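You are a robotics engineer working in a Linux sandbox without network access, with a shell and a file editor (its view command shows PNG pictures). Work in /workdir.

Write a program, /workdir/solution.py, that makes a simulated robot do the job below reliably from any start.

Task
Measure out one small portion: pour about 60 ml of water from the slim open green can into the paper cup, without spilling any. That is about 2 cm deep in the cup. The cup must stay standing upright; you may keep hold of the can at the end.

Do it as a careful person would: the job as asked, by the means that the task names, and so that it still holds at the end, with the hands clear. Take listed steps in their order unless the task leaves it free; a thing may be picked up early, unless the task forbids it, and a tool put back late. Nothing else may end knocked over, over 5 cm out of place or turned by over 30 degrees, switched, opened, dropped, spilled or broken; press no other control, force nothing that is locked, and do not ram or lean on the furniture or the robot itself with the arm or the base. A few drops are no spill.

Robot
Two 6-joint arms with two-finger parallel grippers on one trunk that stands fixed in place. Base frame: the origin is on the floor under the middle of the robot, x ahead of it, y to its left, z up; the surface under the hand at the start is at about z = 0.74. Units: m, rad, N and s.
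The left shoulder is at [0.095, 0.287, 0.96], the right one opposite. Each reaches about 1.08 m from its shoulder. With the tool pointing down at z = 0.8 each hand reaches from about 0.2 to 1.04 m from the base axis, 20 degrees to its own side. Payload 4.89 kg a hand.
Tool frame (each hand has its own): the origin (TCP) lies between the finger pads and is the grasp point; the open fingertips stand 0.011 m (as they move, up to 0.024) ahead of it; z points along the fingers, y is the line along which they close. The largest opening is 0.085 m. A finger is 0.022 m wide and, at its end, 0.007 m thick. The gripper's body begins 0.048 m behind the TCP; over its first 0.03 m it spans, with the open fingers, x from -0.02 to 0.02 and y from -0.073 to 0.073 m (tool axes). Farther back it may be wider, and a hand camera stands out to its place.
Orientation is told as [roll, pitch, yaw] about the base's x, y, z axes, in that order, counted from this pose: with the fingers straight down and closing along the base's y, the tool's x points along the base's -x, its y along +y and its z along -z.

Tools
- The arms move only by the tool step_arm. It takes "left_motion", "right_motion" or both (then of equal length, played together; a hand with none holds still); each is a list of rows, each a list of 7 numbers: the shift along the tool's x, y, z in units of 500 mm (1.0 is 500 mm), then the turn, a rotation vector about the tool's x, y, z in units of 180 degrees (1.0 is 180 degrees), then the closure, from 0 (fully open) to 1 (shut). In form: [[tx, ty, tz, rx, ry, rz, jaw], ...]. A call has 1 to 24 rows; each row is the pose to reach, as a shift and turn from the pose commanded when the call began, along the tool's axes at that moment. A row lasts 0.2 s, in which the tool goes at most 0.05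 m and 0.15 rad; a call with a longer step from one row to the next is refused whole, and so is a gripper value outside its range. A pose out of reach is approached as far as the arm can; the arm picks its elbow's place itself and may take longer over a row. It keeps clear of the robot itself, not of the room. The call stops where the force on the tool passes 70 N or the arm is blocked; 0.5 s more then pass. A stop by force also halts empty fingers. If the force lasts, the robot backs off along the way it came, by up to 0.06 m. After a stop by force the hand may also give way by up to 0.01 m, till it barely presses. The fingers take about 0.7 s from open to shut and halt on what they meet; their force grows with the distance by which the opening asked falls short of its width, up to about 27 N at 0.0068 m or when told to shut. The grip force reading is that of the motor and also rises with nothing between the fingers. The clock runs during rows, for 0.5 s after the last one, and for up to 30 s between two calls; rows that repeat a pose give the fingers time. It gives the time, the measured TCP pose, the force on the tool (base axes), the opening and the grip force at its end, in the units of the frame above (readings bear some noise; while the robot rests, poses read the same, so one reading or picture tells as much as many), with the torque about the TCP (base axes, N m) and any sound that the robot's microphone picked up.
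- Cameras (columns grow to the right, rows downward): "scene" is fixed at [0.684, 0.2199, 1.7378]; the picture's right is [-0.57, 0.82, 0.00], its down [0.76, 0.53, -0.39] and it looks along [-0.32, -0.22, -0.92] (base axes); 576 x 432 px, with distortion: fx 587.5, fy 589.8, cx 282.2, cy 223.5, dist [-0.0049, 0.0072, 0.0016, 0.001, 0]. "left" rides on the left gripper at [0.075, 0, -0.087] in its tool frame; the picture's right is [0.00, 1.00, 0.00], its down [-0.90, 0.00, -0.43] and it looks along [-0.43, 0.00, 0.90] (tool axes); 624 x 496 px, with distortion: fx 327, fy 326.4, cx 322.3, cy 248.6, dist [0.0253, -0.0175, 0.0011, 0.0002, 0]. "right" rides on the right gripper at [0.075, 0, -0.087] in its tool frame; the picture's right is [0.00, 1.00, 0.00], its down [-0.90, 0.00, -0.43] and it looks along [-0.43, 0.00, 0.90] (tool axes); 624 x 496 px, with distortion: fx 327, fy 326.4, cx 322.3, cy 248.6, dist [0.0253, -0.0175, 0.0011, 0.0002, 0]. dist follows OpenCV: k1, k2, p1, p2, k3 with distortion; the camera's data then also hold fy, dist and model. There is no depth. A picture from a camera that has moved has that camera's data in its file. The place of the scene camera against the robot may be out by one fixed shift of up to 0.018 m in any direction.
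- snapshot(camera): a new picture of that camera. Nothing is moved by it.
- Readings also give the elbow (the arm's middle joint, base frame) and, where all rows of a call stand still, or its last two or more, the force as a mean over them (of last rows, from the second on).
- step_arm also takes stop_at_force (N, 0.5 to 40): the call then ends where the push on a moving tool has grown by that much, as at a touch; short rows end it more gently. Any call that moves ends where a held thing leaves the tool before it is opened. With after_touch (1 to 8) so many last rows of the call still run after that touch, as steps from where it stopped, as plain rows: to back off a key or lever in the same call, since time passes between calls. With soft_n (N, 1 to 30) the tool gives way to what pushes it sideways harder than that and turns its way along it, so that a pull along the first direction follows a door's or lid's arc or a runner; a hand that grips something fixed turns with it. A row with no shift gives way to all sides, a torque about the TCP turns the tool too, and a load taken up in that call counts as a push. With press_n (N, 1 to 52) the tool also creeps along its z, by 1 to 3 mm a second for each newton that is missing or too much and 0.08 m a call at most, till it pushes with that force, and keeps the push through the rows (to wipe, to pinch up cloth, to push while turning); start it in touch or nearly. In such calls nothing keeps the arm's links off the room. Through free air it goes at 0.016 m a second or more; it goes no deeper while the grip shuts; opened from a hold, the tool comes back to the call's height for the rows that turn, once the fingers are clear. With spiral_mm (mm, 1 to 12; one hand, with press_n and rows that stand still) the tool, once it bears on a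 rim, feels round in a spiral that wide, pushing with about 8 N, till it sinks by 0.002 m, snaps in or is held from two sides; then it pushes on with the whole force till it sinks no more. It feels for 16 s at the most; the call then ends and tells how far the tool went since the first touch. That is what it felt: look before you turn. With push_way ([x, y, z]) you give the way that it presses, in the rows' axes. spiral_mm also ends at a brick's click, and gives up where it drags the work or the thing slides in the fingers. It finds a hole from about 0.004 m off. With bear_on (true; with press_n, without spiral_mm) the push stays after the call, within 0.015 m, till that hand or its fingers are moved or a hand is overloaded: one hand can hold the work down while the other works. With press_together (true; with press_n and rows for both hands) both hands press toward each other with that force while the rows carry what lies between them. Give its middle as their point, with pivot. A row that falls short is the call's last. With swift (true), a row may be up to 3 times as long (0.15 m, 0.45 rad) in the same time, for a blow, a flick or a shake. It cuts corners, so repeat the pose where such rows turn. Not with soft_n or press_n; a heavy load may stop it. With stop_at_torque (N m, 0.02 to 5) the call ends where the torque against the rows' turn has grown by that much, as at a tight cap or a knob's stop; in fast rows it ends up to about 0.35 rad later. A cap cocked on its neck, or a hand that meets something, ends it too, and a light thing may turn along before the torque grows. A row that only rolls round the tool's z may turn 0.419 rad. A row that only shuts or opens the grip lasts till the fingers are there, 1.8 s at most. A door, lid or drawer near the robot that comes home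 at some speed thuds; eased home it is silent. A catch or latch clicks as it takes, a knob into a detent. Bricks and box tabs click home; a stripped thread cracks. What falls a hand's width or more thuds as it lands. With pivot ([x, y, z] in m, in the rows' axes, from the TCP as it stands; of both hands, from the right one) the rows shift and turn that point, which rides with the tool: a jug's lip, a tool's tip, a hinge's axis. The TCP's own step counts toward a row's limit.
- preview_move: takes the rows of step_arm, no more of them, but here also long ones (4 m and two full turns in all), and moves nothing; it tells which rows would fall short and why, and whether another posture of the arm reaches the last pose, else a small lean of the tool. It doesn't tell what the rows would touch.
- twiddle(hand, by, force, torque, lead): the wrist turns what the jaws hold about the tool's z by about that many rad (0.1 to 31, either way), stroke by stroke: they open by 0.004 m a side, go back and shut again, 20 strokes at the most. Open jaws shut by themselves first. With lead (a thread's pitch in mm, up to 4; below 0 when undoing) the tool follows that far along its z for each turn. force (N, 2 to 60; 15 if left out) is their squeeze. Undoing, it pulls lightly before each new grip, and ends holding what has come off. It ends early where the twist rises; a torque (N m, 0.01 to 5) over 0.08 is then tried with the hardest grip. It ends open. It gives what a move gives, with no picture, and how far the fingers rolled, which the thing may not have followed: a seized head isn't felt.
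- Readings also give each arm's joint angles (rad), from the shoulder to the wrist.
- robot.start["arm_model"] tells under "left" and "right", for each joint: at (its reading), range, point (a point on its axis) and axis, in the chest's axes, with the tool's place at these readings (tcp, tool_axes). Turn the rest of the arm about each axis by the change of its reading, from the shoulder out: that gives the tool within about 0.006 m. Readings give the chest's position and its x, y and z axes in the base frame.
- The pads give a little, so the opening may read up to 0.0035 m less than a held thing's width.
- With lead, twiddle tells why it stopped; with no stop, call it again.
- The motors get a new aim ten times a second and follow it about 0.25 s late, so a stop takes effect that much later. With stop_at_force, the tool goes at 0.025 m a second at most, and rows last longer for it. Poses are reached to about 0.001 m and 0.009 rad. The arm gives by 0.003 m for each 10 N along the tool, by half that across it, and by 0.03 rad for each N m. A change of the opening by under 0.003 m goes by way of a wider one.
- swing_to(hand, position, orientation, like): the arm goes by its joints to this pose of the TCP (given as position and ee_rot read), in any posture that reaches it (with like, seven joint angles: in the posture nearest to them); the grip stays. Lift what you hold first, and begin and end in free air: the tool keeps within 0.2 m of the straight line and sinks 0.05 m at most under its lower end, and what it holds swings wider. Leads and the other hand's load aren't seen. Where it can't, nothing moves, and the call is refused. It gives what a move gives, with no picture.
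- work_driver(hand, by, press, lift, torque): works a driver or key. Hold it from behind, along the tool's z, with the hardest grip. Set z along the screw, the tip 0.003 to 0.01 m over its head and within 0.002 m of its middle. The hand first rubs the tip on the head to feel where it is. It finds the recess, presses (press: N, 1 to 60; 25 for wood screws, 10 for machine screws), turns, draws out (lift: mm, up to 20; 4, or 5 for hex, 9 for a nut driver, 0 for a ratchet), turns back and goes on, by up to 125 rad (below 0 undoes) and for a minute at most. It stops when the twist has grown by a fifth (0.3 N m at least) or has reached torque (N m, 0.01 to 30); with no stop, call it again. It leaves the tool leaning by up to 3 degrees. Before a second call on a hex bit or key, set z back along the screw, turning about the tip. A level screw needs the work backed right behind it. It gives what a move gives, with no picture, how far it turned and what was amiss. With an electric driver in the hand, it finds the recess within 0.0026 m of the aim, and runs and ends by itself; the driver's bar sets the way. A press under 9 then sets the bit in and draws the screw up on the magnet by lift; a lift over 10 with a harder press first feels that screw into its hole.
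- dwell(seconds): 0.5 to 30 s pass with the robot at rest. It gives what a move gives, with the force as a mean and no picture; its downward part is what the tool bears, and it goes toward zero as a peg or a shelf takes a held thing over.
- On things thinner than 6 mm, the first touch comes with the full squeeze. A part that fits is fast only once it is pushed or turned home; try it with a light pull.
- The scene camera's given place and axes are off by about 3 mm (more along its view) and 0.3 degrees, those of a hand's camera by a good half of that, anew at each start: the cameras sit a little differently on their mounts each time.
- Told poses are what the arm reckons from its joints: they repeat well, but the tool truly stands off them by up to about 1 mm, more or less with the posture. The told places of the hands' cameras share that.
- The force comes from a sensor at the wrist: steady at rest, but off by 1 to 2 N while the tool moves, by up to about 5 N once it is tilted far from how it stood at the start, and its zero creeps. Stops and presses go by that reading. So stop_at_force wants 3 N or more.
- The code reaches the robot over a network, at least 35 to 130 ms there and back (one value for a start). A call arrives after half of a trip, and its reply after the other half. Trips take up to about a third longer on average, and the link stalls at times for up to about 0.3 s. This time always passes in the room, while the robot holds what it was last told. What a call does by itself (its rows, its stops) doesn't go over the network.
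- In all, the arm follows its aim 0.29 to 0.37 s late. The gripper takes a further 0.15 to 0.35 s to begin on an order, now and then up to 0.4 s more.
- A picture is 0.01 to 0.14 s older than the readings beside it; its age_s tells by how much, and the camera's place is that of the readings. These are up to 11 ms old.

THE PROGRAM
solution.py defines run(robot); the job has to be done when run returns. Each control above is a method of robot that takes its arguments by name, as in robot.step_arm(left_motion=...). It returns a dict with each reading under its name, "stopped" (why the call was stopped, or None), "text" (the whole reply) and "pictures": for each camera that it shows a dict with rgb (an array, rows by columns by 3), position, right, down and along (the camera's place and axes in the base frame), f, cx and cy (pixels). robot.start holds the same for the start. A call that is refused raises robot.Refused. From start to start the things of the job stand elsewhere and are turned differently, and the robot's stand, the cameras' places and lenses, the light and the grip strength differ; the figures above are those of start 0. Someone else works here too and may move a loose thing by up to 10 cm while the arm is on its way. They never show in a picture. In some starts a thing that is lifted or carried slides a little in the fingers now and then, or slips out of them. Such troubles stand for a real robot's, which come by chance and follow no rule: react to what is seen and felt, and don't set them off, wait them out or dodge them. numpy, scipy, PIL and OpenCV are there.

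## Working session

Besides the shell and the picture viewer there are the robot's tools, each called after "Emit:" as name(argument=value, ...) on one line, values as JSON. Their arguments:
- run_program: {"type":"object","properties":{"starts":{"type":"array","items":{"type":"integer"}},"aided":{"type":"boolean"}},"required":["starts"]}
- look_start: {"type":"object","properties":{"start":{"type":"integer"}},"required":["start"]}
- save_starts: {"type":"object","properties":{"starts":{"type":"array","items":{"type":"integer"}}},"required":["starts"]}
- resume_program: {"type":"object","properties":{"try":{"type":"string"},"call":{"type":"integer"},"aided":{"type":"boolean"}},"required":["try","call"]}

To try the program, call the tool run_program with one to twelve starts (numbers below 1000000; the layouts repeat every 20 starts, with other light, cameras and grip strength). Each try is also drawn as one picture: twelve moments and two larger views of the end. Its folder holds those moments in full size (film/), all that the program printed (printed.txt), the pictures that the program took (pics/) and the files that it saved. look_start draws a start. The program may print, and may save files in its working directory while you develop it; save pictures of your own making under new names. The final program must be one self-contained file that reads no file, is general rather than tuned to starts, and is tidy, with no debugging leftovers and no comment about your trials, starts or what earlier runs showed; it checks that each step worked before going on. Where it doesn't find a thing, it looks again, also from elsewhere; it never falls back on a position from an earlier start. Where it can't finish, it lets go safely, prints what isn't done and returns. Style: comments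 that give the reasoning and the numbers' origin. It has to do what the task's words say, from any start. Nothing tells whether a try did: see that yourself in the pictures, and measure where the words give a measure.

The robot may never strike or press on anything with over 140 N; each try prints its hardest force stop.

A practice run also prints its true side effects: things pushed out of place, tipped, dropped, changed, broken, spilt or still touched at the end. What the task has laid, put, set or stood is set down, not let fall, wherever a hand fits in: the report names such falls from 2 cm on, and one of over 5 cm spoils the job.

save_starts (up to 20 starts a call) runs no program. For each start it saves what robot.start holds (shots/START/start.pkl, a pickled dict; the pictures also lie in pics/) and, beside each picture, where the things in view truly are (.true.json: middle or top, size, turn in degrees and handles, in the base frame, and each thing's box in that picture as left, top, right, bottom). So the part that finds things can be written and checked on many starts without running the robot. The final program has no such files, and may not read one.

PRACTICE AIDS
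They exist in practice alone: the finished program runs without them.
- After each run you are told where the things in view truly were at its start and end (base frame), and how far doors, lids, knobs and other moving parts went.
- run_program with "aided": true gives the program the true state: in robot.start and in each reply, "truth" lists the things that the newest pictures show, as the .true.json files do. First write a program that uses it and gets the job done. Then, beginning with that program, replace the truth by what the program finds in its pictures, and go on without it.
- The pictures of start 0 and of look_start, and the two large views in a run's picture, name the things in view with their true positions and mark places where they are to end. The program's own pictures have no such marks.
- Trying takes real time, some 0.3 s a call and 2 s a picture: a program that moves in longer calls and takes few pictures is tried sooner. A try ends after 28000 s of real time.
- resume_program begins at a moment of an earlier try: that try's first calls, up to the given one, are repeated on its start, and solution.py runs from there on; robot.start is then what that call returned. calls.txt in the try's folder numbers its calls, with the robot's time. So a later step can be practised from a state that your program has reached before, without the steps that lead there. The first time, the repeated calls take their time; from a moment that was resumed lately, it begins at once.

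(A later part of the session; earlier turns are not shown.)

View /workdir/pics/all_scene.png

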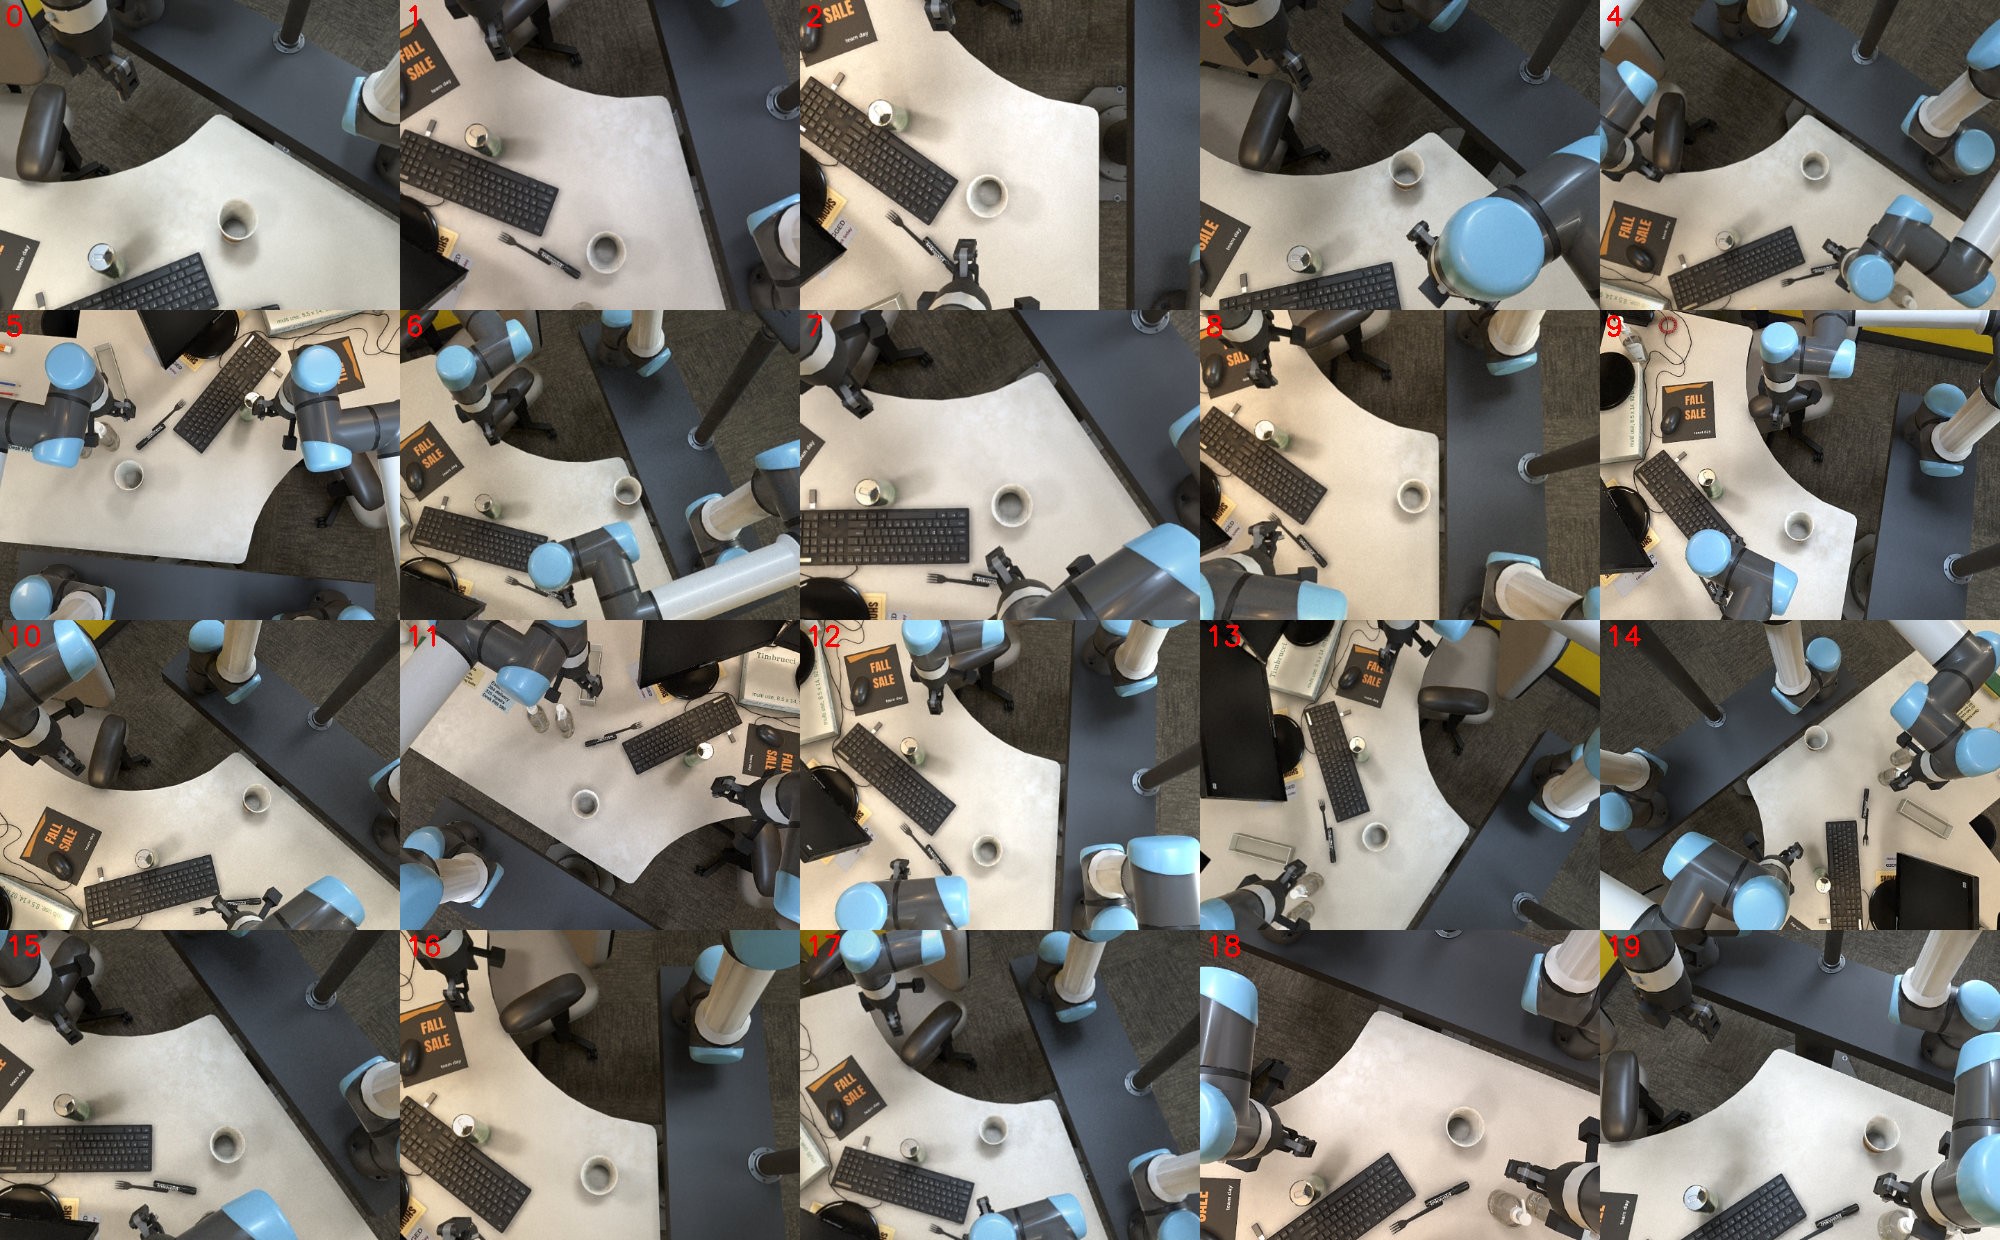

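View /workdir/pics/all_right.png

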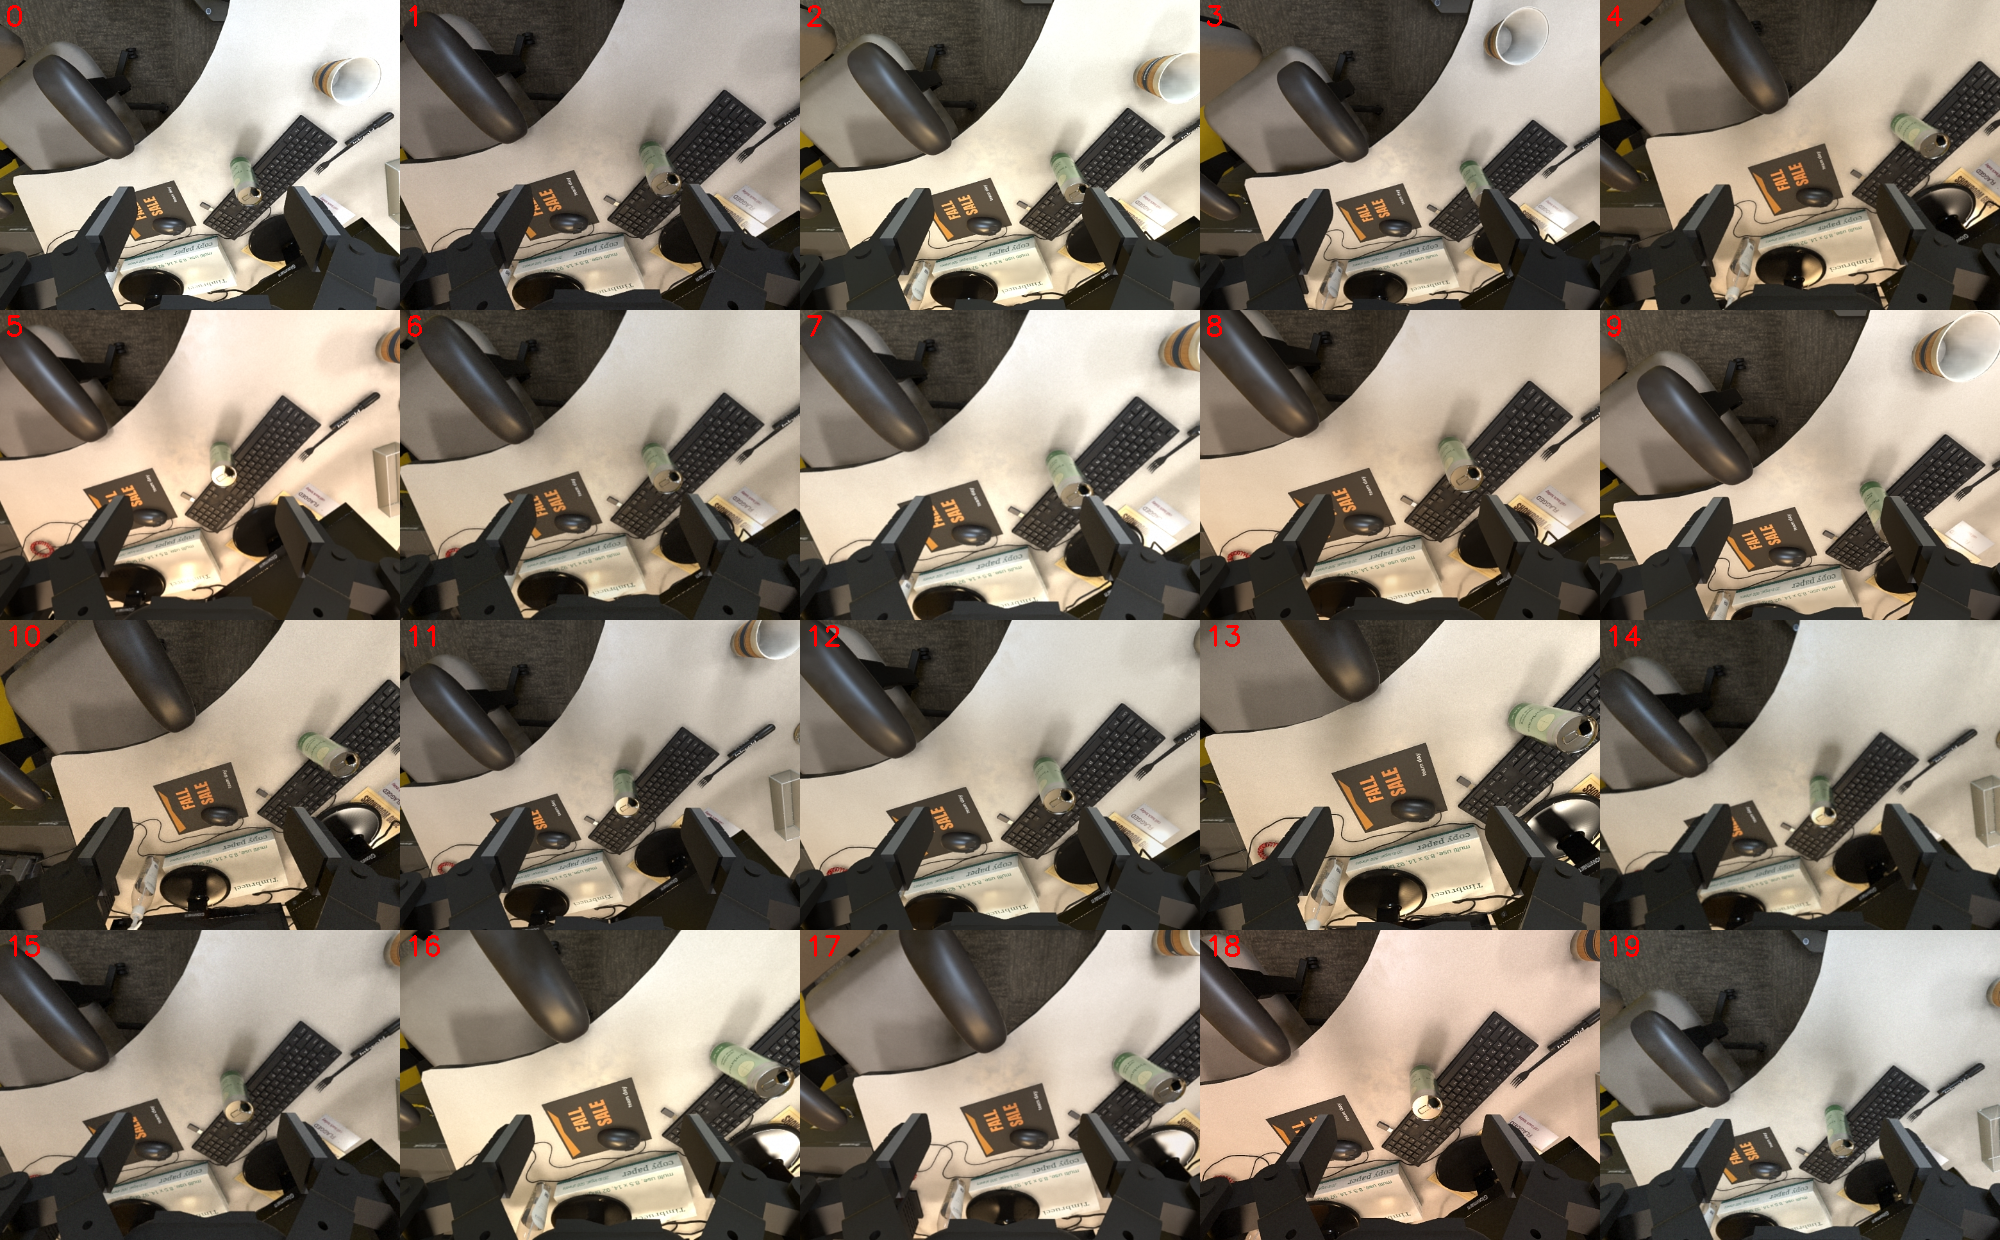

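View /workdir/pics/all_left.png

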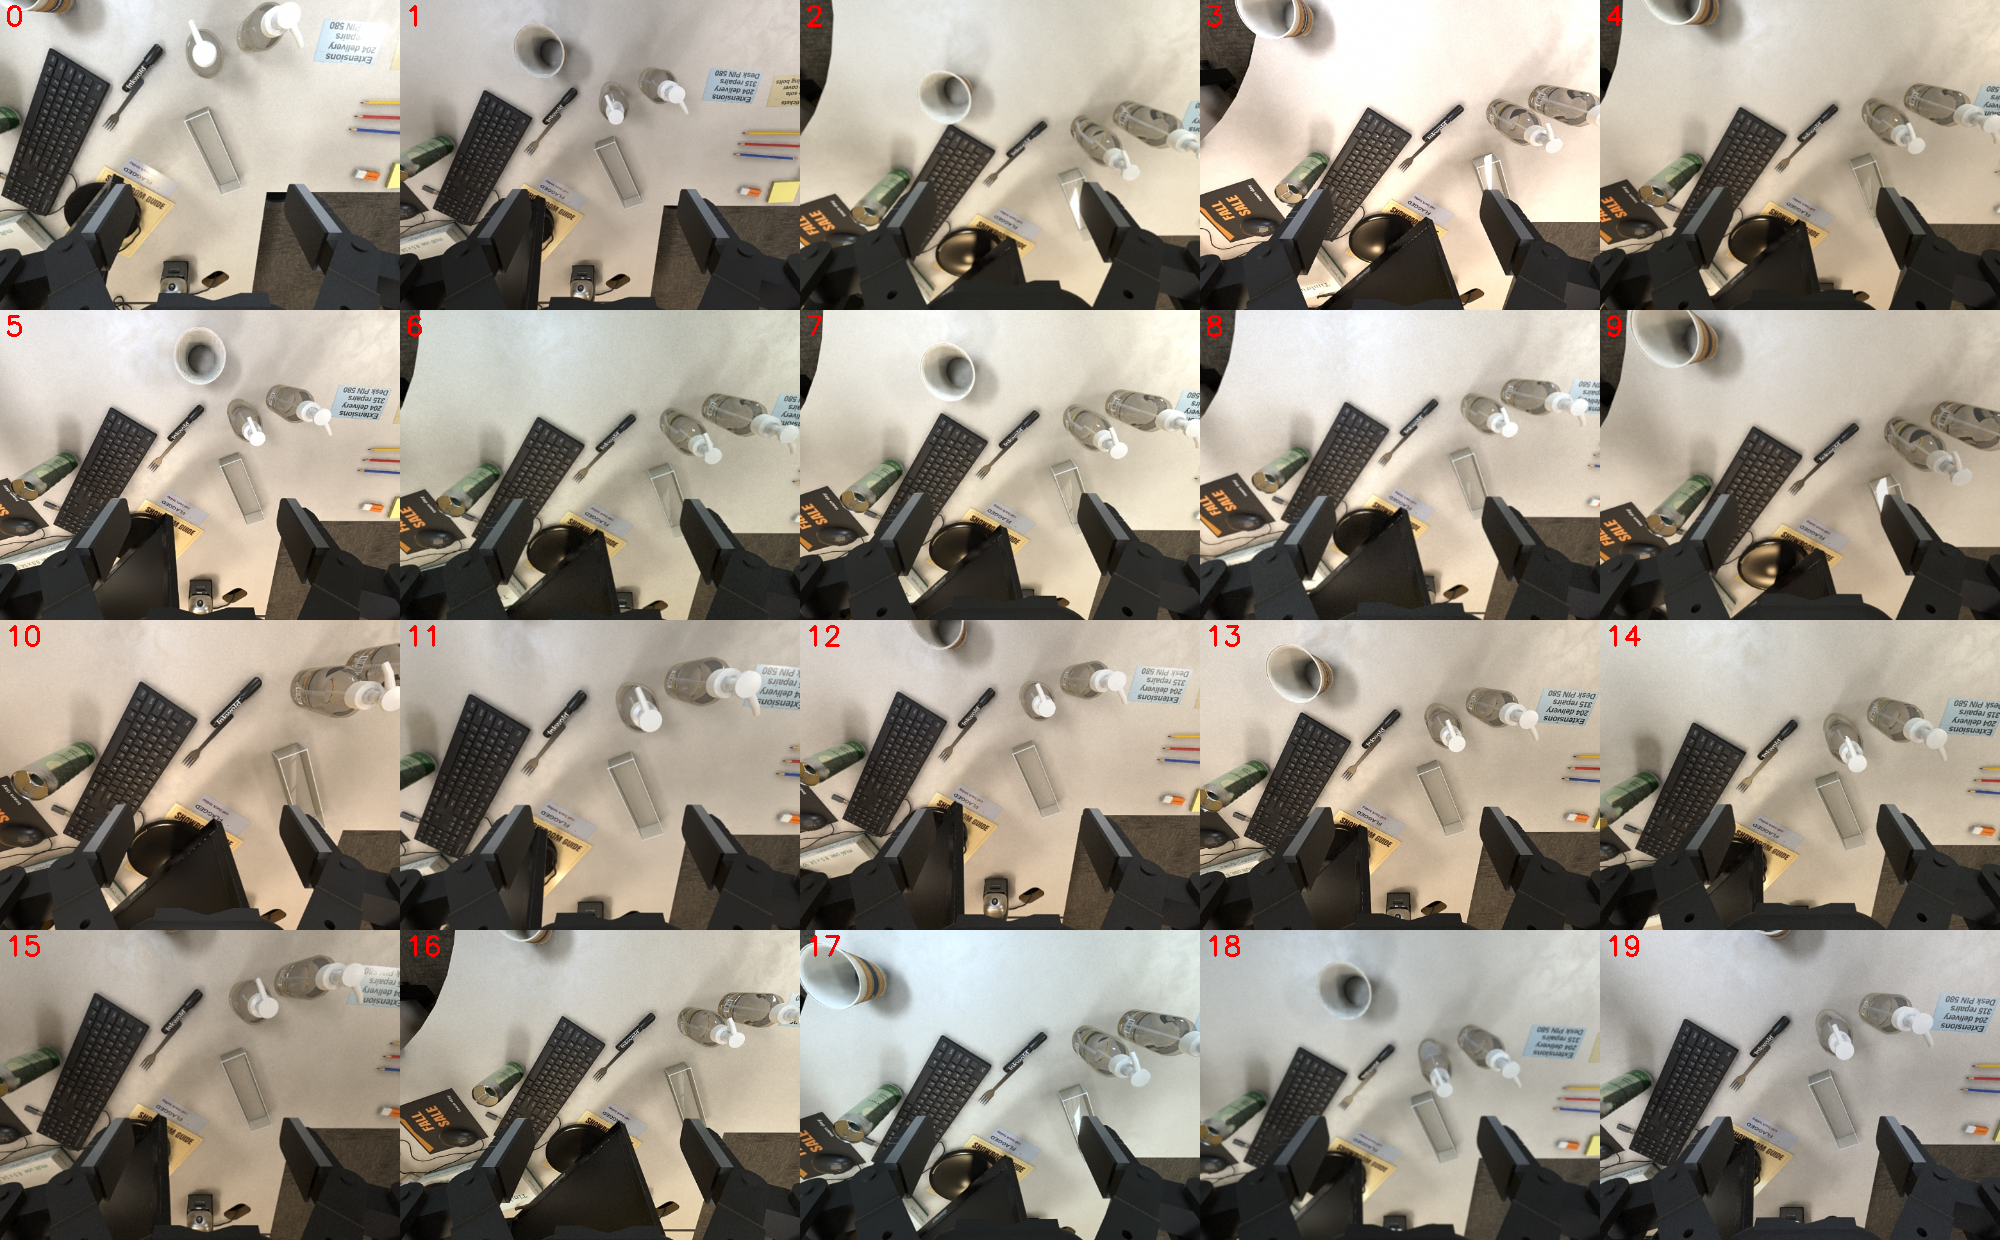

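```bash
cd /workdir; mkdir -p dev; cat > dev/kin.py <<'E'
import numpy as np, pickle
from scipy.spatial.transform import Rotation as Rot
from scipy.optimize import least_squares
np.set_printoptions(precision=3,suppress=True,linewidth=160)
st=pickle.load(open('/workdir/shots/0/start.pkl','rb'))
def fk(hand,q,pts=False):
    m=st['arm_model'][hand]
    R=np.eye(3);t=np.zeros(3);P=[]
    for a,p,ax,qi in zip(m['at'],m['point'],m['axis'],q):
        p=np.array(p);P.append(R@p+t+st['chest position'])
        r=Rot.from_rotvec(np.array(ax)*(qi-a)).as_matrix()
        t=t+R@(p-r@p);R=R@r
    pos=R@m['tcp']+t+st['chest position'];ax=R@np.array(m['tool_axes']).T
    return (pos,ax,np.array(P)) if pts else (pos,ax)
def ik(hand,p,R,q0):
    def f(q):
        a,b=fk(hand,q); return np.r_[a-p,0.3*Rot.from_matrix(b@R.T).as_rotvec(),1e-4*(q-q0)]
    r=least_squares(f,np.array(q0,float)); return r.x,np.linalg.norm(r.fun[:6])
def side(yaw,pitch=0):
    z=np.array([np.cos(yaw)*np.cos(pitch),np.sin(yaw)*np.cos(pitch),-np.sin(pitch)])
    y=np.array([np.sin(yaw),-np.cos(yaw),0]); return np.c_[np.cross(y,z),y,z]
if __name__=='__main__':
    print(fk('right',st['right_joint angles'],True))
    rng=np.random.default_rng(0); seen=[]
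    rg=np.array(st['arm_model']['right']['range'])
    for i in range(60):
        q,e=ik('right',np.array([.664,-.03,.83]),side(np.radians(37)),rng.uniform(rg[:,0],rg[:,1]))
        if e<1e-4 and np.all(q>=rg[:,0]-.2) and np.all(q<=rg[:,1]+.2) and not any(np.allclose(q,s,atol=.01) for s in seen):
            seen.append(q);print(q);print(fk('right',q,True)[2])
    print(st['pictures']['left'].keys())
E
python3 dev/kin.py
python3 -c "
import cv2,numpy as np
a=cv2.imread('shots/13/pics/000_right.png')[110:240,460:624]
b=cv2.imread('shots/7/pics/000_left.png')[30:160,160:324]
cv2.imwrite('pics/z.png',cv2.resize(np.hstack([a,b]),None,fx=4,fy=4,interpolation=cv2.INTER_CUBIC))"
```

```text
(array([ 0.46 , -0.12 ,  1.178]), array([[-1.   ,  0.002,  0.004],
       [ 0.002,  1.   , -0.001],
       [-0.004, -0.001, -1.   ]]), array([[ 0.06 , -0.42 ,  0.96 ],
       [ 0.01 , -0.291,  0.96 ],
       [ 0.01 , -0.291,  0.96 ],
       [ 0.048, -0.417,  1.385],
       [ 0.412, -0.275,  1.42 ],
       [ 0.366, -0.157,  1.42 ],
       [ 0.459, -0.12 ,  1.32 ]]))
[ 0.252  0.721  0.     1.949  1.1   -1.177 -0.   ]
[[ 0.06  -0.42   0.96 ]
 [ 0.026 -0.286  0.96 ]
 [ 0.026 -0.286  0.96 ]
 [ 0.33  -0.343  1.279]
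 [ 0.502 -0.299  0.93 ]
 [ 0.471 -0.176  0.93 ]
 [ 0.551 -0.115  0.83 ]]
[ 0.252  1.193  0.     1.786  4.549  1.177 -3.142]
[[ 0.06  -0.42   0.96 ]
 [ 0.025 -0.286  0.96 ]
 [ 0.025 -0.286  0.96 ]
 [ 0.441 -0.314  1.117]
 [ 0.502 -0.299  0.73 ]
 [ 0.471 -0.176  0.73 ]
 [ 0.551 -0.115  0.83 ]]
[ 0.252  1.193 -0.     1.786  4.549  1.177  3.142]
[[ 0.06  -0.42   0.96 ]
 [ 0.025 -0.286  0.96 ]
 [ 0.025 -0.286  0.96 ]
 [ 0.441 -0.314  1.117]
 [ 0.502 -0.299  0.73 ]
 [ 0.471 -0.176  0.73 ]
 [ 0.551 -0.115  0.83 ]]
dict_keys(['position', 'right', 'down', 'along', 'f', 'cx', 'cy', 'fy', 'dist', 'model', 'age_s', 'rgb'])
```

View /workdir/pics/z.png

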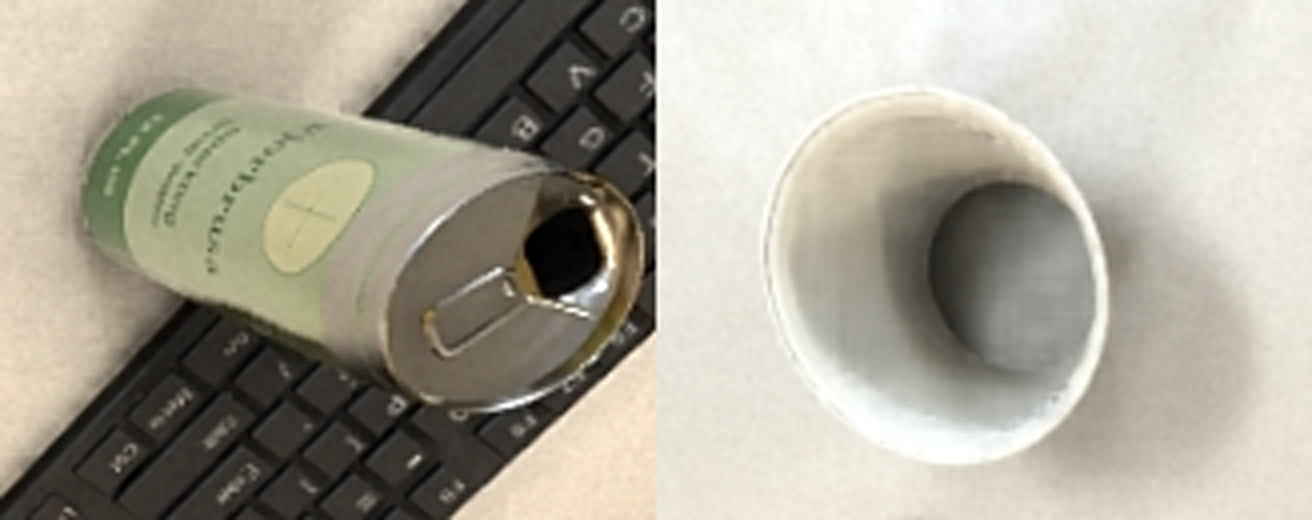

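```bash
cd /workdir; cat > dev/base.py <<'E'
import numpy as np, pickle, cv2
from scipy.spatial.transform import Rotation as Rot
np.set_printoptions(precision=4,suppress=True,linewidth=160)
DOWN=np.diag([-1.,1.,-1.])
def rot(v): return Rot.from_rotvec(v).as_matrix()
def side(yaw,pitch=0):
    z=np.array([np.cos(yaw)*np.cos(pitch),np.sin(yaw)*np.cos(pitch),-np.sin(pitch)])
    y=np.array([np.sin(yaw),-np.cos(yaw),0]); return np.c_[np.cross(y,z),y,z]
class B:
    def __init__(s,robot):
        s.r=robot; s.s=dict(robot.start); s.jaw={h:(0. if robot.start[h+'_grip_width']>0.08 else 1.) for h in ('left','right')}; s.n=0; s.T={}
        s.up(robot.start)
    def up(s,o):
        s.s.update(o)
        t=o.get('truth')
        if t:
            if isinstance(t,dict): t=t.get('things',[])
            for x in t: s.T[x['name']]=x
        if o.get('stopped'): print('STOP',o['stopped'])
        return o
    def pose(s,h): return np.array(s.s[h+'_position']),Rot.from_euler('xyz',s.s[h+'_ee_rot']).as_matrix()@DOWN
    def path(s,h,poses,**k):
        for i in range(0,len(poses),24):
            p0,R0=s.pose(h)
            rows=[[*(R0.T@(p-p0)/.5),*(Rot.from_matrix(R0.T@R).as_rotvec()/np.pi),s.jaw[h]] for p,R in poses[i:i+24]]
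            o=s.up(s.r.step_arm(**{h+'_motion':[[float(x) for x in r] for r in rows]},**k))
        return o
    def move(s,h,p,R=None,v=.04,w=.12,**k):
        p0,R0=s.pose(h); p=np.array(p,float)
        if R is None: R=R0
        rv=Rot.from_matrix(R@R0.T).as_rotvec()
        n=int(max(1,np.ceil(max(np.linalg.norm(p-p0)/v,np.linalg.norm(rv)/w))))
        return s.path(h,[(p0+(p-p0)*t,rot(rv*t)@R0) for t in np.arange(1,n+1)/n],**k)
    def swing(s,h,p,R,like=None):
        k={} if like is None else {'like':like}
        return s.up(s.r.swing_to(hand=h,position=[float(x) for x in p],orientation=[float(x) for x in Rot.from_matrix(R@DOWN).as_euler('xyz')],**k))
    def snap(s,c,name):
        o=s.up(s.r.snapshot(camera=c)); pic=o['pictures'][c]
        pickle.dump({'pic':pic,'state':{k:v for k,v in s.s.items() if k!='pictures'},'T':s.T},open(f'{s.n:03d}_{name}_{c}.pkl','wb')); s.n+=1
        return pic
    def dwell(s,t,h='right',tag=''):
        o=s.up(s.r.dwell(seconds=t)); print(tag,'t',o['time'],'F',o[h+'_wrist_force'],'M',o[h+'_wrist_torque'],o[h+'_grip_width'],o[h+'_grip_force']); return o
CAM=np.array([.075,0,-.087])
E
cat dev/base.py > solution.py; cat >> solution.py <<'E'
def run(robot):
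    b=B(robot)
    print(robot.start['truth'])
    can=np.array(b.T['open slim can']['centre']); cup=np.array(b.T['paper cup']['centre'])
    o=b.dwell(1); print(o['text']); print(o.keys())
    for t in (1,1,5,5,10): b.dwell(t)
    Rv=rot([0,np.radians(25.4),0])@DOWN
    o=b.move('right',np.array([can[0],can[1],1.12])-Rv@CAM,Rv); print(o['text'],o['pictures'].keys())
    b.snap('right','can')
    b.move('right',np.array([can[0],can[1],1.06])-Rv@CAM,Rv)
    b.snap('right','can')
    b.move('right',[.5,-.2,1.1],DOWN)
    b.move('left',np.array([cup[0],cup[1],1.2])-Rv@CAM,Rv)
    b.move('left',np.array([cup[0],cup[1],1.05])-Rv@CAM,Rv)
    b.snap('left','cup')
    b.move('left',[.4,.4,1.15],DOWN)
    R=side(np.radians(37),np.radians(5))
    g=np.array([can[0],can[1],.82])
    try:
        o=b.swing('right',g-R[:,2]*.1+[0,0,.2],R,[.25,.4,0,1.9,.8,-1.18,0]); print(o['text'])
    except robot.Refused as e:
        print('refused',e); return
    b.snap('right','pre'); b.snap('scene','pre')
    b.move('right',g-R[:,2]*.1,R)
    b.snap('right','pre')
    for t in (1,1,3,3): b.dwell(t,tag='pre')
    b.move('right',g,R,v=.02)
    b.snap('right','at')
    for t in (1,1,3,3): b.dwell(t,tag='at')
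    b.jaw['right']=1.
    o=b.move('right',g,R); print(o['text'])
    b.snap('right','grip')
    b.move('right',g+[0,0,.12],R,v=.015)
    b.snap('right','lift')
    for t in (.5,.5,.5,1,1,1,3,3,3,10,10,10,30,30): b.dwell(t,tag='held')
    print(b.T['open slim can'])
E
```

```text
(no output)
```

Emit:
run_program(starts=[0], aided=true)

```text
start 0: the program ran to its end; ended at 183 s after 48 calls; force stops 0; side effects: none; picture: runs/002_start0/film.png
truly, at the start (base frame, m): open slim can middle [0.664, -0.029, 0.817], turned -143.0 degrees; paper cup middle [0.428, 0.154, 0.796], turned 125.0 degrees; back sanitizer bottle pump middle [0.529, 0.42, 0.942], slid to -0.0 (shut 0.0, open 0.013); front sanitizer bottle pump middle [0.5, 0.512, 0.95], slid to -0.0 (shut 0.0, open 0.013); back sanitizer bottle middle [0.532, 0.422, 0.831], turned -160.0 degrees; front sanitizer bottle middle [0.497, 0.509, 0.835], turned 172.0 degrees; acrylic pen tray middle [0.748, 0.444, 0.764], turned -157.0 degrees; marker cap middle [0.53, 0.319, 0.75], turned 46.0 degrees; marker middle [0.563, 0.285, 0.749], turned 46.0 degrees; plastic fork middle [0.636, 0.238, 0.744], turned 139.0 degrees; escape key middle [0.594, 0.198, 0.759], slid to 0.0 (shut 0.0, open 0.003)
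truly, at the end (base frame, m): open slim can middle [0.663, -0.029, 0.936], turned -143.0 degrees; paper cup middle [0.428, 0.154, 0.796], turned 125.0 degrees; second alt key middle [0.698, 0.009, 0.754], slid to 0.0 (shut 0.0, open 0.003); system key middle [0.718, -0.004, 0.754], slid to 0.0 (shut 0.0, open 0.003); comma key middle [0.695, 0.034, 0.755], slid to 0.0 (shut 0.0, open 0.003); point key middle [0.711, 0.023, 0.755], slid to 0.0 (shut 0.0, open 0.003); letter m key middle [0.679, 0.045, 0.755], slid to 0.0 (shut 0.0, open 0.003); slash key middle [0.726, 0.013, 0.755], slid to 0.0 (shut 0.0, open 0.003); menu key middle [0.737, -0.018, 0.754], slid to 0.0 (shut 0.0, open 0.003); space key middle [0.639, 0.049, 0.754], slid to 0.0 (shut 0.0, open 0.003); letter n key middle [0.664, 0.055, 0.755], slid to 0.0 (shut 0.0, open 0.003); letter l key middle [0.714, 0.044, 0.756], slid to 0.0 (shut 0.0, open 0.003); letter k key middle [0.698, 0.055, 0.756], slid to 0.0 (shut 0.0, open 0.003); semicolon key middle [0.729, 0.034, 0.756], slid to 0.0 (shut 0.0, open 0.003); letter j key middle [0.682, 0.066, 0.756], slid to 0.0 (shut 0.0, open 0.003); quote key middle [0.745, 0.023, 0.756], slid to 0.0 (shut 0.0, open 0.003)
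truly, parts that move: back sanitizer bottle pump slides from 0 (shut) to 13 (open) mm: -0 at the start, -0 to -0 on the way, -0 at the end; front sanitizer bottle pump slides from 0 (shut) to 13 (open) mm: -0 at the start, -0 to -0 on the way, -0 at the end; escape key slides from 0 (shut) to 3 (open) mm: 0 at the start, 0 to 0 on the way, 0 at the end; system key slides from 0 (shut) to 3 (open) mm: 0 at the start, 0 to 0 on the way, 0 at the end; second alt key slides from 0 (shut) to 3 (open) mm: 0 at the start, 0 to 0 on the way, 0 at the end; menu key slides from 0 (shut) to 3 (open) mm: 0 at the start, 0 to 0 on the way, 0 at the end; slash key slides from 0 (shut) to 3 (open) mm: 0 at the start, 0 to 0 on the way, 0 at the end; point key slides from 0 (shut) to 3 (open) mm: 0 at the start, 0 to 0 on the way, 0 at the end
, -0.4061, 1.382]
chest position: [-0.0001, 0.0002, 0.9599]
chest axes: [[1.0, 0.0, 0.0], [0.0, 1.0, 0.0], [0.0, 0.0, 1.0]]
pre t 46.3 F [0.4, 1.3, -1.8] M [0.2, -0.19, -0.15] 0.0851 0.1
pre t 47.8 F [0.2, 1.2, -1.6] M [0.17, -0.18, -0.16] 0.0851 0.0
pre t 51.4 F [0.4, 1.0, -1.8] M [0.21, -0.2, -0.12] 0.0851 0.1
pre t 55.0 F [0.1, 1.2, -1.7] M [0.2, -0.18, -0.15] 0.0851 0.0
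at t 58.3 F [0.0, 0.7, -2.1] M [0.22, -0.25, -0.13] 0.0851 0.0
at t 59.9 F [0.0, 0.8, -2.4] M [0.25, -0.28, -0.13] 0.0851 0.1
at t 63.5 F [-0.1, 1.2, -2.2] M [0.22, -0.26, -0.18] 0.0851 0.0
at t 67.0 F [-0.2, 1.1, -2.0] M [0.2, -0.23, -0.18] 0.0851 0.0
time: 68.5
left_position: [0.4002, 0.4003, 1.1495]
left_ee_rot: [-0.005, -0.002, 0.002]
left_wrist_force: [-0.2, 0.3, 0.2]
left_wrist_torque: [-0.03, -0.02, -0.02]
left_grip_width: 0.0851
left_grip_force: 0.2
left_joint angles: [-0.351, -0.429, 0.0, 1.885, 1.456, 1.566, -0.349]
left_elbow: [-0.1031, 0.3531, 1.3471]
right_position: [0.6643, -0.0292, 0.8205]
right_ee_rot: [-0.073, 1.482, -2.575]
right_wrist_force: [0.1, 1.3, -2.0]
right_wrist_torque: [0.2, -0.23, -0.16]
right_grip_width: 0.0515
right_grip_force: 25.0
right_joint angles: [0.257, 0.709, 0.0, 1.918, 0.962, -1.189, -0.03]
right_elbow: [0.3261, -0.3431, 1.283]
right joints allow a turn about the tool's z of: [2.967, -2.967]
chest position: [-0.0001, 0.0002, 0.9599]
chest axes: [[1.0, 0.0, 0.0], [0.0, 1.0, 0.0], [0.0, 0.0, 1.0]]
held t 72.1 F [0.9, 0.6, -3.7] M [0.27, -0.26, -0.04] 0.0515 25.2
held t 73.1 F [1.0, 0.6, -4.0] M [0.28, -0.29, -0.03] 0.0515 25.0
held t 74.2 F [0.8, 0.6, -3.4] M [0.24, -0.23, -0.05] 0.0515 25.0
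held t 75.8 F [1.2, 0.8, -4.1] M [0.3, -0.3, -0.03] 0.0515 25.0
held t 77.3 F [1.1, 0.7, -4.1] M [0.3, -0.31, -0.02] 0.0515 24.9
held t 78.9 F [1.0, 0.4, -3.5] M [0.25, -0.25, 0.0] 0.0515 24.5
held t 82.5 F [0.9, 0.6, -3.6] M [0.26, -0.25, -0.02] 0.0515 25.5
held t 86.1 F [0.9, 0.9, -3.6] M [0.26, -0.26, -0.07] 0.0515 24.9
held t 89.6 F [1.0, 0.8, -3.3] M [0.22, -0.21, -0.04] 0.0515 24.9
held t 100.2 F [0.7, 1.0, -3.4] M [0.23, -0.23, -0.09] 0.0515 25.5
held t 110.8 F [0.6, 1.4, -2.9] M [0.19, -0.18, -0.15] 0.0515 24.6
held t 121.3 F [0.3, 1.0, -3.4] M [0.24, -0.24, -0.14] 0.0515 25.1
held t 151.9 F [0.8, 0.9, -2.8] M [0.19, -0.16, -0.06] 0.0515 24.8
held t 182.5 F [0.3, 1.1, -3.4] M [0.23, -0.24, -0.13] 0.0515 24.9
{'name': 'open slim can', 'centre': [0.663, -0.029, 0.936], 'size': [0.057, 0.055, 0.155], 'yaw': -143.0, 'tilt': 1, 'foot_top_z': [0.858, 1.014]}
```

```bash
cd /workdir; ls -R runs/002_start0 | head -80; head -c 6000 runs/002_start0/printed.txt | cut -c1-400
```

```text
runs/002_start0:
000_can_right.pkl
001_can_right.pkl
002_cup_left.pkl
003_pre_right.pkl
004_pre_scene.pkl
005_pre_right.pkl
006_at_right.pkl
007_grip_right.pkl
008_lift_right.pkl
calls.txt
film
film.png
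pics
printed.txt
solution.py

runs/002_start0/film:
00_0s.png
01_16s.png
02_26s.png
03_39s.png
04_51s.png
05_63s.png
06_69s.png
07_82s.png
08_100s.png
09_121s.png
10_152s.png
11_183s.png

runs/002_start0/pics:
000_left.json
000_left.png
000_right.json
000_right.png
000_scene.json
000_scene.png
011_right.json
011_right.png
013_right.json
013_right.png
018_left.json
018_left.png
022_right.json
022_right.png
023_scene.json
023_scene.png
025_right.json
025_right.png
033_right.json
033_right.png
041_right.json
041_right.png
043_right.json
043_right.png
[{'name': 'open slim can', 'centre': [0.664, -0.029, 0.817], 'size': [0.057, 0.055, 0.155], 'yaw': -143.0, 'tilt': 0, 'foot_top_z': [0.74, 0.895]}, {'name': 'paper cup', 'centre': [0.428, 0.154, 0.796], 'size': [0.09, 0.088, 0.112], 'yaw': 125.0, 'tilt': 0, 'foot_top_z': [0.74, 0.852]}, {'name': 'back sanitizer bottle pump', 'centre': [0.529, 0.42, 0.942], 'handles': [[0.532, 0.422, 0.953]], 'move
 t 1.6 F [0.0, 0.3, 0.2] M [-0.04, 0.0, 0.01] 0.0851 0.0
time: 1.6
left_position: [0.6093, 0.425, 1.1348]
left_ee_rot: [0.002, 0.0, -0.002]
left_wrist_force: [0.0, 0.1, 0.0]
left_mean force: [0.13, 0.23, 0.21]
left_wrist_torque: [-0.01, 0.01, 0.0]
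left_grip_width: 0.0851
left_grip_force: 0.1
left_joint angles: [-0.255, 0.096, 0.0, 1.491, 1.587, 1.573, -0.257]
left_elbow: [0.1009, 0.4239, 1.3829]
right_position: [0.4591, -0.1201, 1.1778]
right_ee_rot: [0.0, -0.002, 0.0]
right_wrist_force: [0.0, 0.3, 0.2]
right_mean force: [-0.06, 0.14, -0.16]
right_wrist_torque: [-0.04, 0.0, 0.01]
right_grip_width: 0.0851
right_grip_force: 0.0
right_joint angles: [0.372, -0.023, 0.0, 1.504, 1.484, 1.573, 0.374]
right_elbow: [0.0481, -0.417, 1.3848]
chest position: [-0.0001, 0.0002, 0.9599]
chest axes: [[1.0, 0.0, 0.0], [0.0, 1.0, 0.0], [0.0, 0.0, 1.0]]
dict_keys(['stopped', 'text', 'time', 'left_position', 'left_ee_rot', 'left_wrist_force', 'left_mean force', 'left_wrist_torque', 'left_grip_width', 'left_grip_force', 'left_joint angles', 'left_elbow', 'right_position', 'right_ee_rot', 'right_wrist_force', 'right_mean force', 'right_wrist_torque', 'right_grip_width', 'right_grip_force', 'right_joint angles', 'right_elbow', 'chest position', 'ches
 t 3.2 F [-0.3, 0.0, -0.2] M [0.01, -0.05, 0.0] 0.0851 0.1
 t 4.7 F [-0.3, 0.0, -0.2] M [0.0, -0.04, 0.0] 0.0851 0.2
 t 10.3 F [-0.7, 0.0, -0.1] M [0.0, -0.1, 0.0] 0.0851 0.1
 t 15.9 F [-0.4, -0.3, -0.6] M [0.04, -0.05, 0.01] 0.0851 0.1
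 t 26.4 F [0.2, -0.3, 0.1] M [0.05, 0.02, 0.01] 0.0851 0.1
time: 28.9
left_position: [0.6095, 0.4252, 1.1346]
left_ee_rot: [0.002, 0.0, 0.0]
left_wrist_force: [0.0, 0.1, 0.3]
left_wrist_torque: [0.0, -0.01, -0.01]
left_grip_width: 0.0851
left_grip_force: 0.0
left_joint angles: [-0.255, 0.096, 0.0, 1.491, 1.587, 1.573, -0.257]
left_elbow: [0.1009, 0.4239, 1.3829]
right_position: [0.6948, -0.0293, 1.0085]
right_ee_rot: [0.0, 0.44, 0.003]
right_wrist_force: [0.1, -0.4, -0.7]
right_wrist_torque: [0.04, 0.05, -0.01]
right_grip_width: 0.0851
right_grip_force: 0.1
right_joint angles: [0.326, 0.946, 0.0, 0.471, 0.998, 1.435, 0.295]
right_elbow: [0.3851, -0.3029, 1.2079]
right joints allow a turn about the tool's z of: [2.618, -3.316]
chest position: [0.0001, 0.0002, 0.9599]
chest axes: [[1.0, 0.0001, -0.0002], [-0.0001, 1.0, 0.0], [0.0002, 0.0, 1.0]] dict_keys([])
time: 42.7
left_position: [0.4002, 0.4003, 1.1495]
left_ee_rot: [-0.005, -0.002, 0.002]
left_wrist_force: [-0.3, 0.4, 0.3]
left_wrist_torque: [-0.05, -0.04, -0.01]
left_grip_width: 0.0851
left_grip_force: 0.1
left_joint angles: [-0.351, -0.429, 0.0, 1.883, 1.456, 1.566, -0.349]
left_elbow: [-0.103, 0.353, 1.3472]
right_position: [0.584, -0.0894, 1.0283]
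right_ee_rot: [-0.054, 1.483, -2.548]
right_wrist_force: [0.9, 1.2, -1.6]
right_wrist_torque: [0.18, -0.15, -0.08]
right_grip_width: 0.0851
right_grip_force: 0.2
right_joint angles: [0.148, 0.119, 0.0, 2.089, 0.538, -1.075, -0.042]
right_elbow: [0.1091, -0.4061, 1.382]
chest position: [-0.0001, 0.0002, 0.9599]
chest axes: [[1.0, 0.0, 0.0], [0.0, 1.0, 0.0], [0.0, 0.0, 1.0]]
pre t 46.3 F [0.4, 1.3, -1.8] M [0.2, -0.19, -0.15] 0.0851 0.1
pre t 47.8 F [0.2, 1.2, -1.6] M [0.17, -0.18, -0.16] 0.0851 0.0
pre t 51.4 F [0.4, 1.0, -1.8] M [0.21, -0.2, -0.12] 0.0851 0.1
pre t 55.0 F [0.1, 1.2, -1.7] M [0.2, -0.18, -0.15] 0.0851 0.0
at t 58.3 F [0.0, 0.7, -2.1] M [0.22, -0.25, -0.13] 0.0851 0.0
at t 59.9 F [0.0, 0.8, -2.4] M [0.25, -0.28, -0.13] 0.0851 0.1
at t 63.5 F [-0.1, 1.2, -2.2] M [0.22, -0.26, -0.18] 0.0851 0.0
at t 67.0 F [-0.2, 1.1, -2.0] M [0.2, -0.23, -0.18] 0.0851 0.0
time: 68.5
left_position: [0.4002, 0.4003, 1.1495]
left_ee_rot: [-0.005, -0.002, 0.002]
left_wrist_force: [-0.2, 0.3, 0.2]
left_wrist_torque: [-0.03, -0.02, -0.02]
left_grip_width: 0.0851
left_grip_force: 0.2
left_joint angles: [-0.351, -0.429, 0.0, 1.885, 1.456, 1.566, -0.349]
left_elbow: [-0.1031, 0.3531, 1.3471]
right_position: [0.6643, -0.0292, 0.8205]
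right_ee_rot: [-0.073, 1.482, -2.575]
right_wrist_force: [0.1, 1.3, -2.0]
right_wrist_torque: [0.2, -0.23, -0.16]
right_grip_width: 0.0515
right_grip_force: 25.0
right_joint angles: [0.257, 0.709, 0.0, 1.918, 0.962, -1.189, -0.03]
right_elbow: [0.3261, -0.3431, 1.283]
right joints allow a
```

View /workdir/runs/002_start0/film.png

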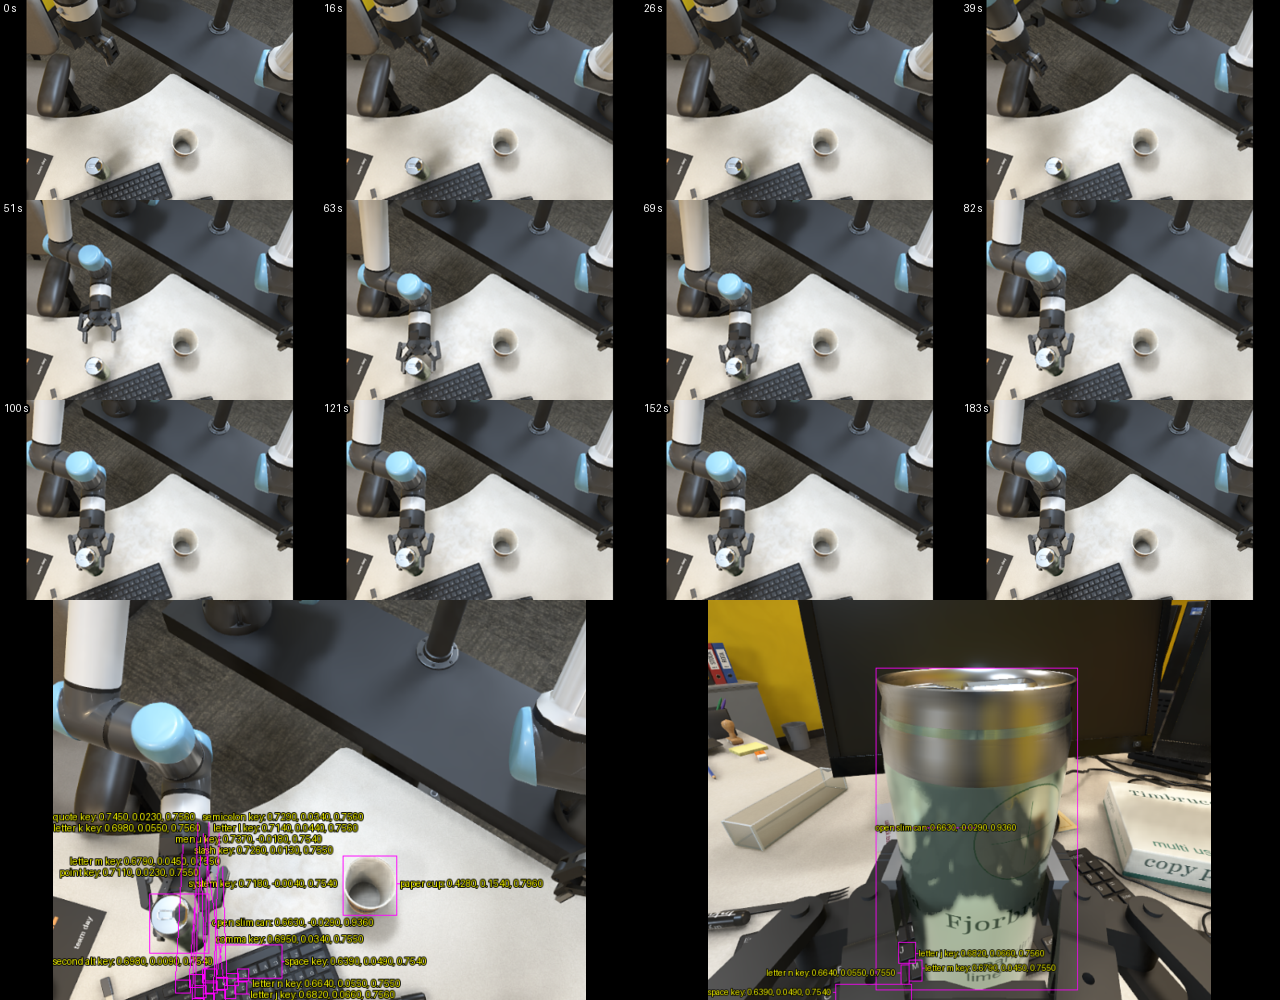

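```bash
cd /workdir; cat > dev/mont.py <<'E'
import sys,cv2,numpy as np,os
def mont(ims,out,cols=3,size=(624,496),labels=None):
    ims=[cv2.resize(m,size,interpolation=cv2.INTER_AREA if m.shape[1]>size[0] else cv2.INTER_CUBIC) for m in ims]
    if labels:
        for m,l in zip(ims,labels): cv2.putText(m,str(l),(4,16),0,0.5,(0,0,255),1,cv2.LINE_AA)
    while len(ims)%cols: ims.append(ims[0]*0)
    cv2.imwrite(out,np.vstack([np.hstack(ims[i:i+cols]) for i in range(0,len(ims),cols)]))
if __name__=='__main__':
    cols=int(sys.argv[1]); sc=float(sys.argv[2]); fs=sys.argv[3:]
    mont([cv2.imread(f) for f in fs],'/workdir/pics/m.png',cols,(int(624*sc),int(496*sc)),[os.path.basename(f) for f in fs])
E
cd runs/002_start0/pics; python3 /workdir/dev/mont.py 2 1 011_right.png 013_right.png 018_left.png 025_right.png; cat ../calls.txt | head -30 | cut -c1-150
```

```text
1 1.6 s dwell
2 3.2 s dwell
3 4.7 s dwell
4 10.3 s dwell
5 15.9 s dwell
6 26.4 s dwell
7 28.9 s step_arm
8 28.9 s snapshot
9 30.0 s step_arm
10 30.1 s snapshot
11 32.4 s step_arm
12 34.7 s step_arm
13 36.2 s step_arm
14 36.2 s snapshot
15 38.9 s step_arm
16 42.7 s swing_to
17 42.8 s snapshot
18 42.9 s snapshot
19 44.6 s step_arm
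20 44.7 s snapshot
21 46.3 s dwell
22 47.8 s dwell
23 51.4 s dwell
24 55.0 s dwell
25 56.7 s step_arm
26 56.7 s snapshot
27 58.3 s dwell
28 59.9 s dwell
29 63.5 s dwell
30 67.0 s dwell
```

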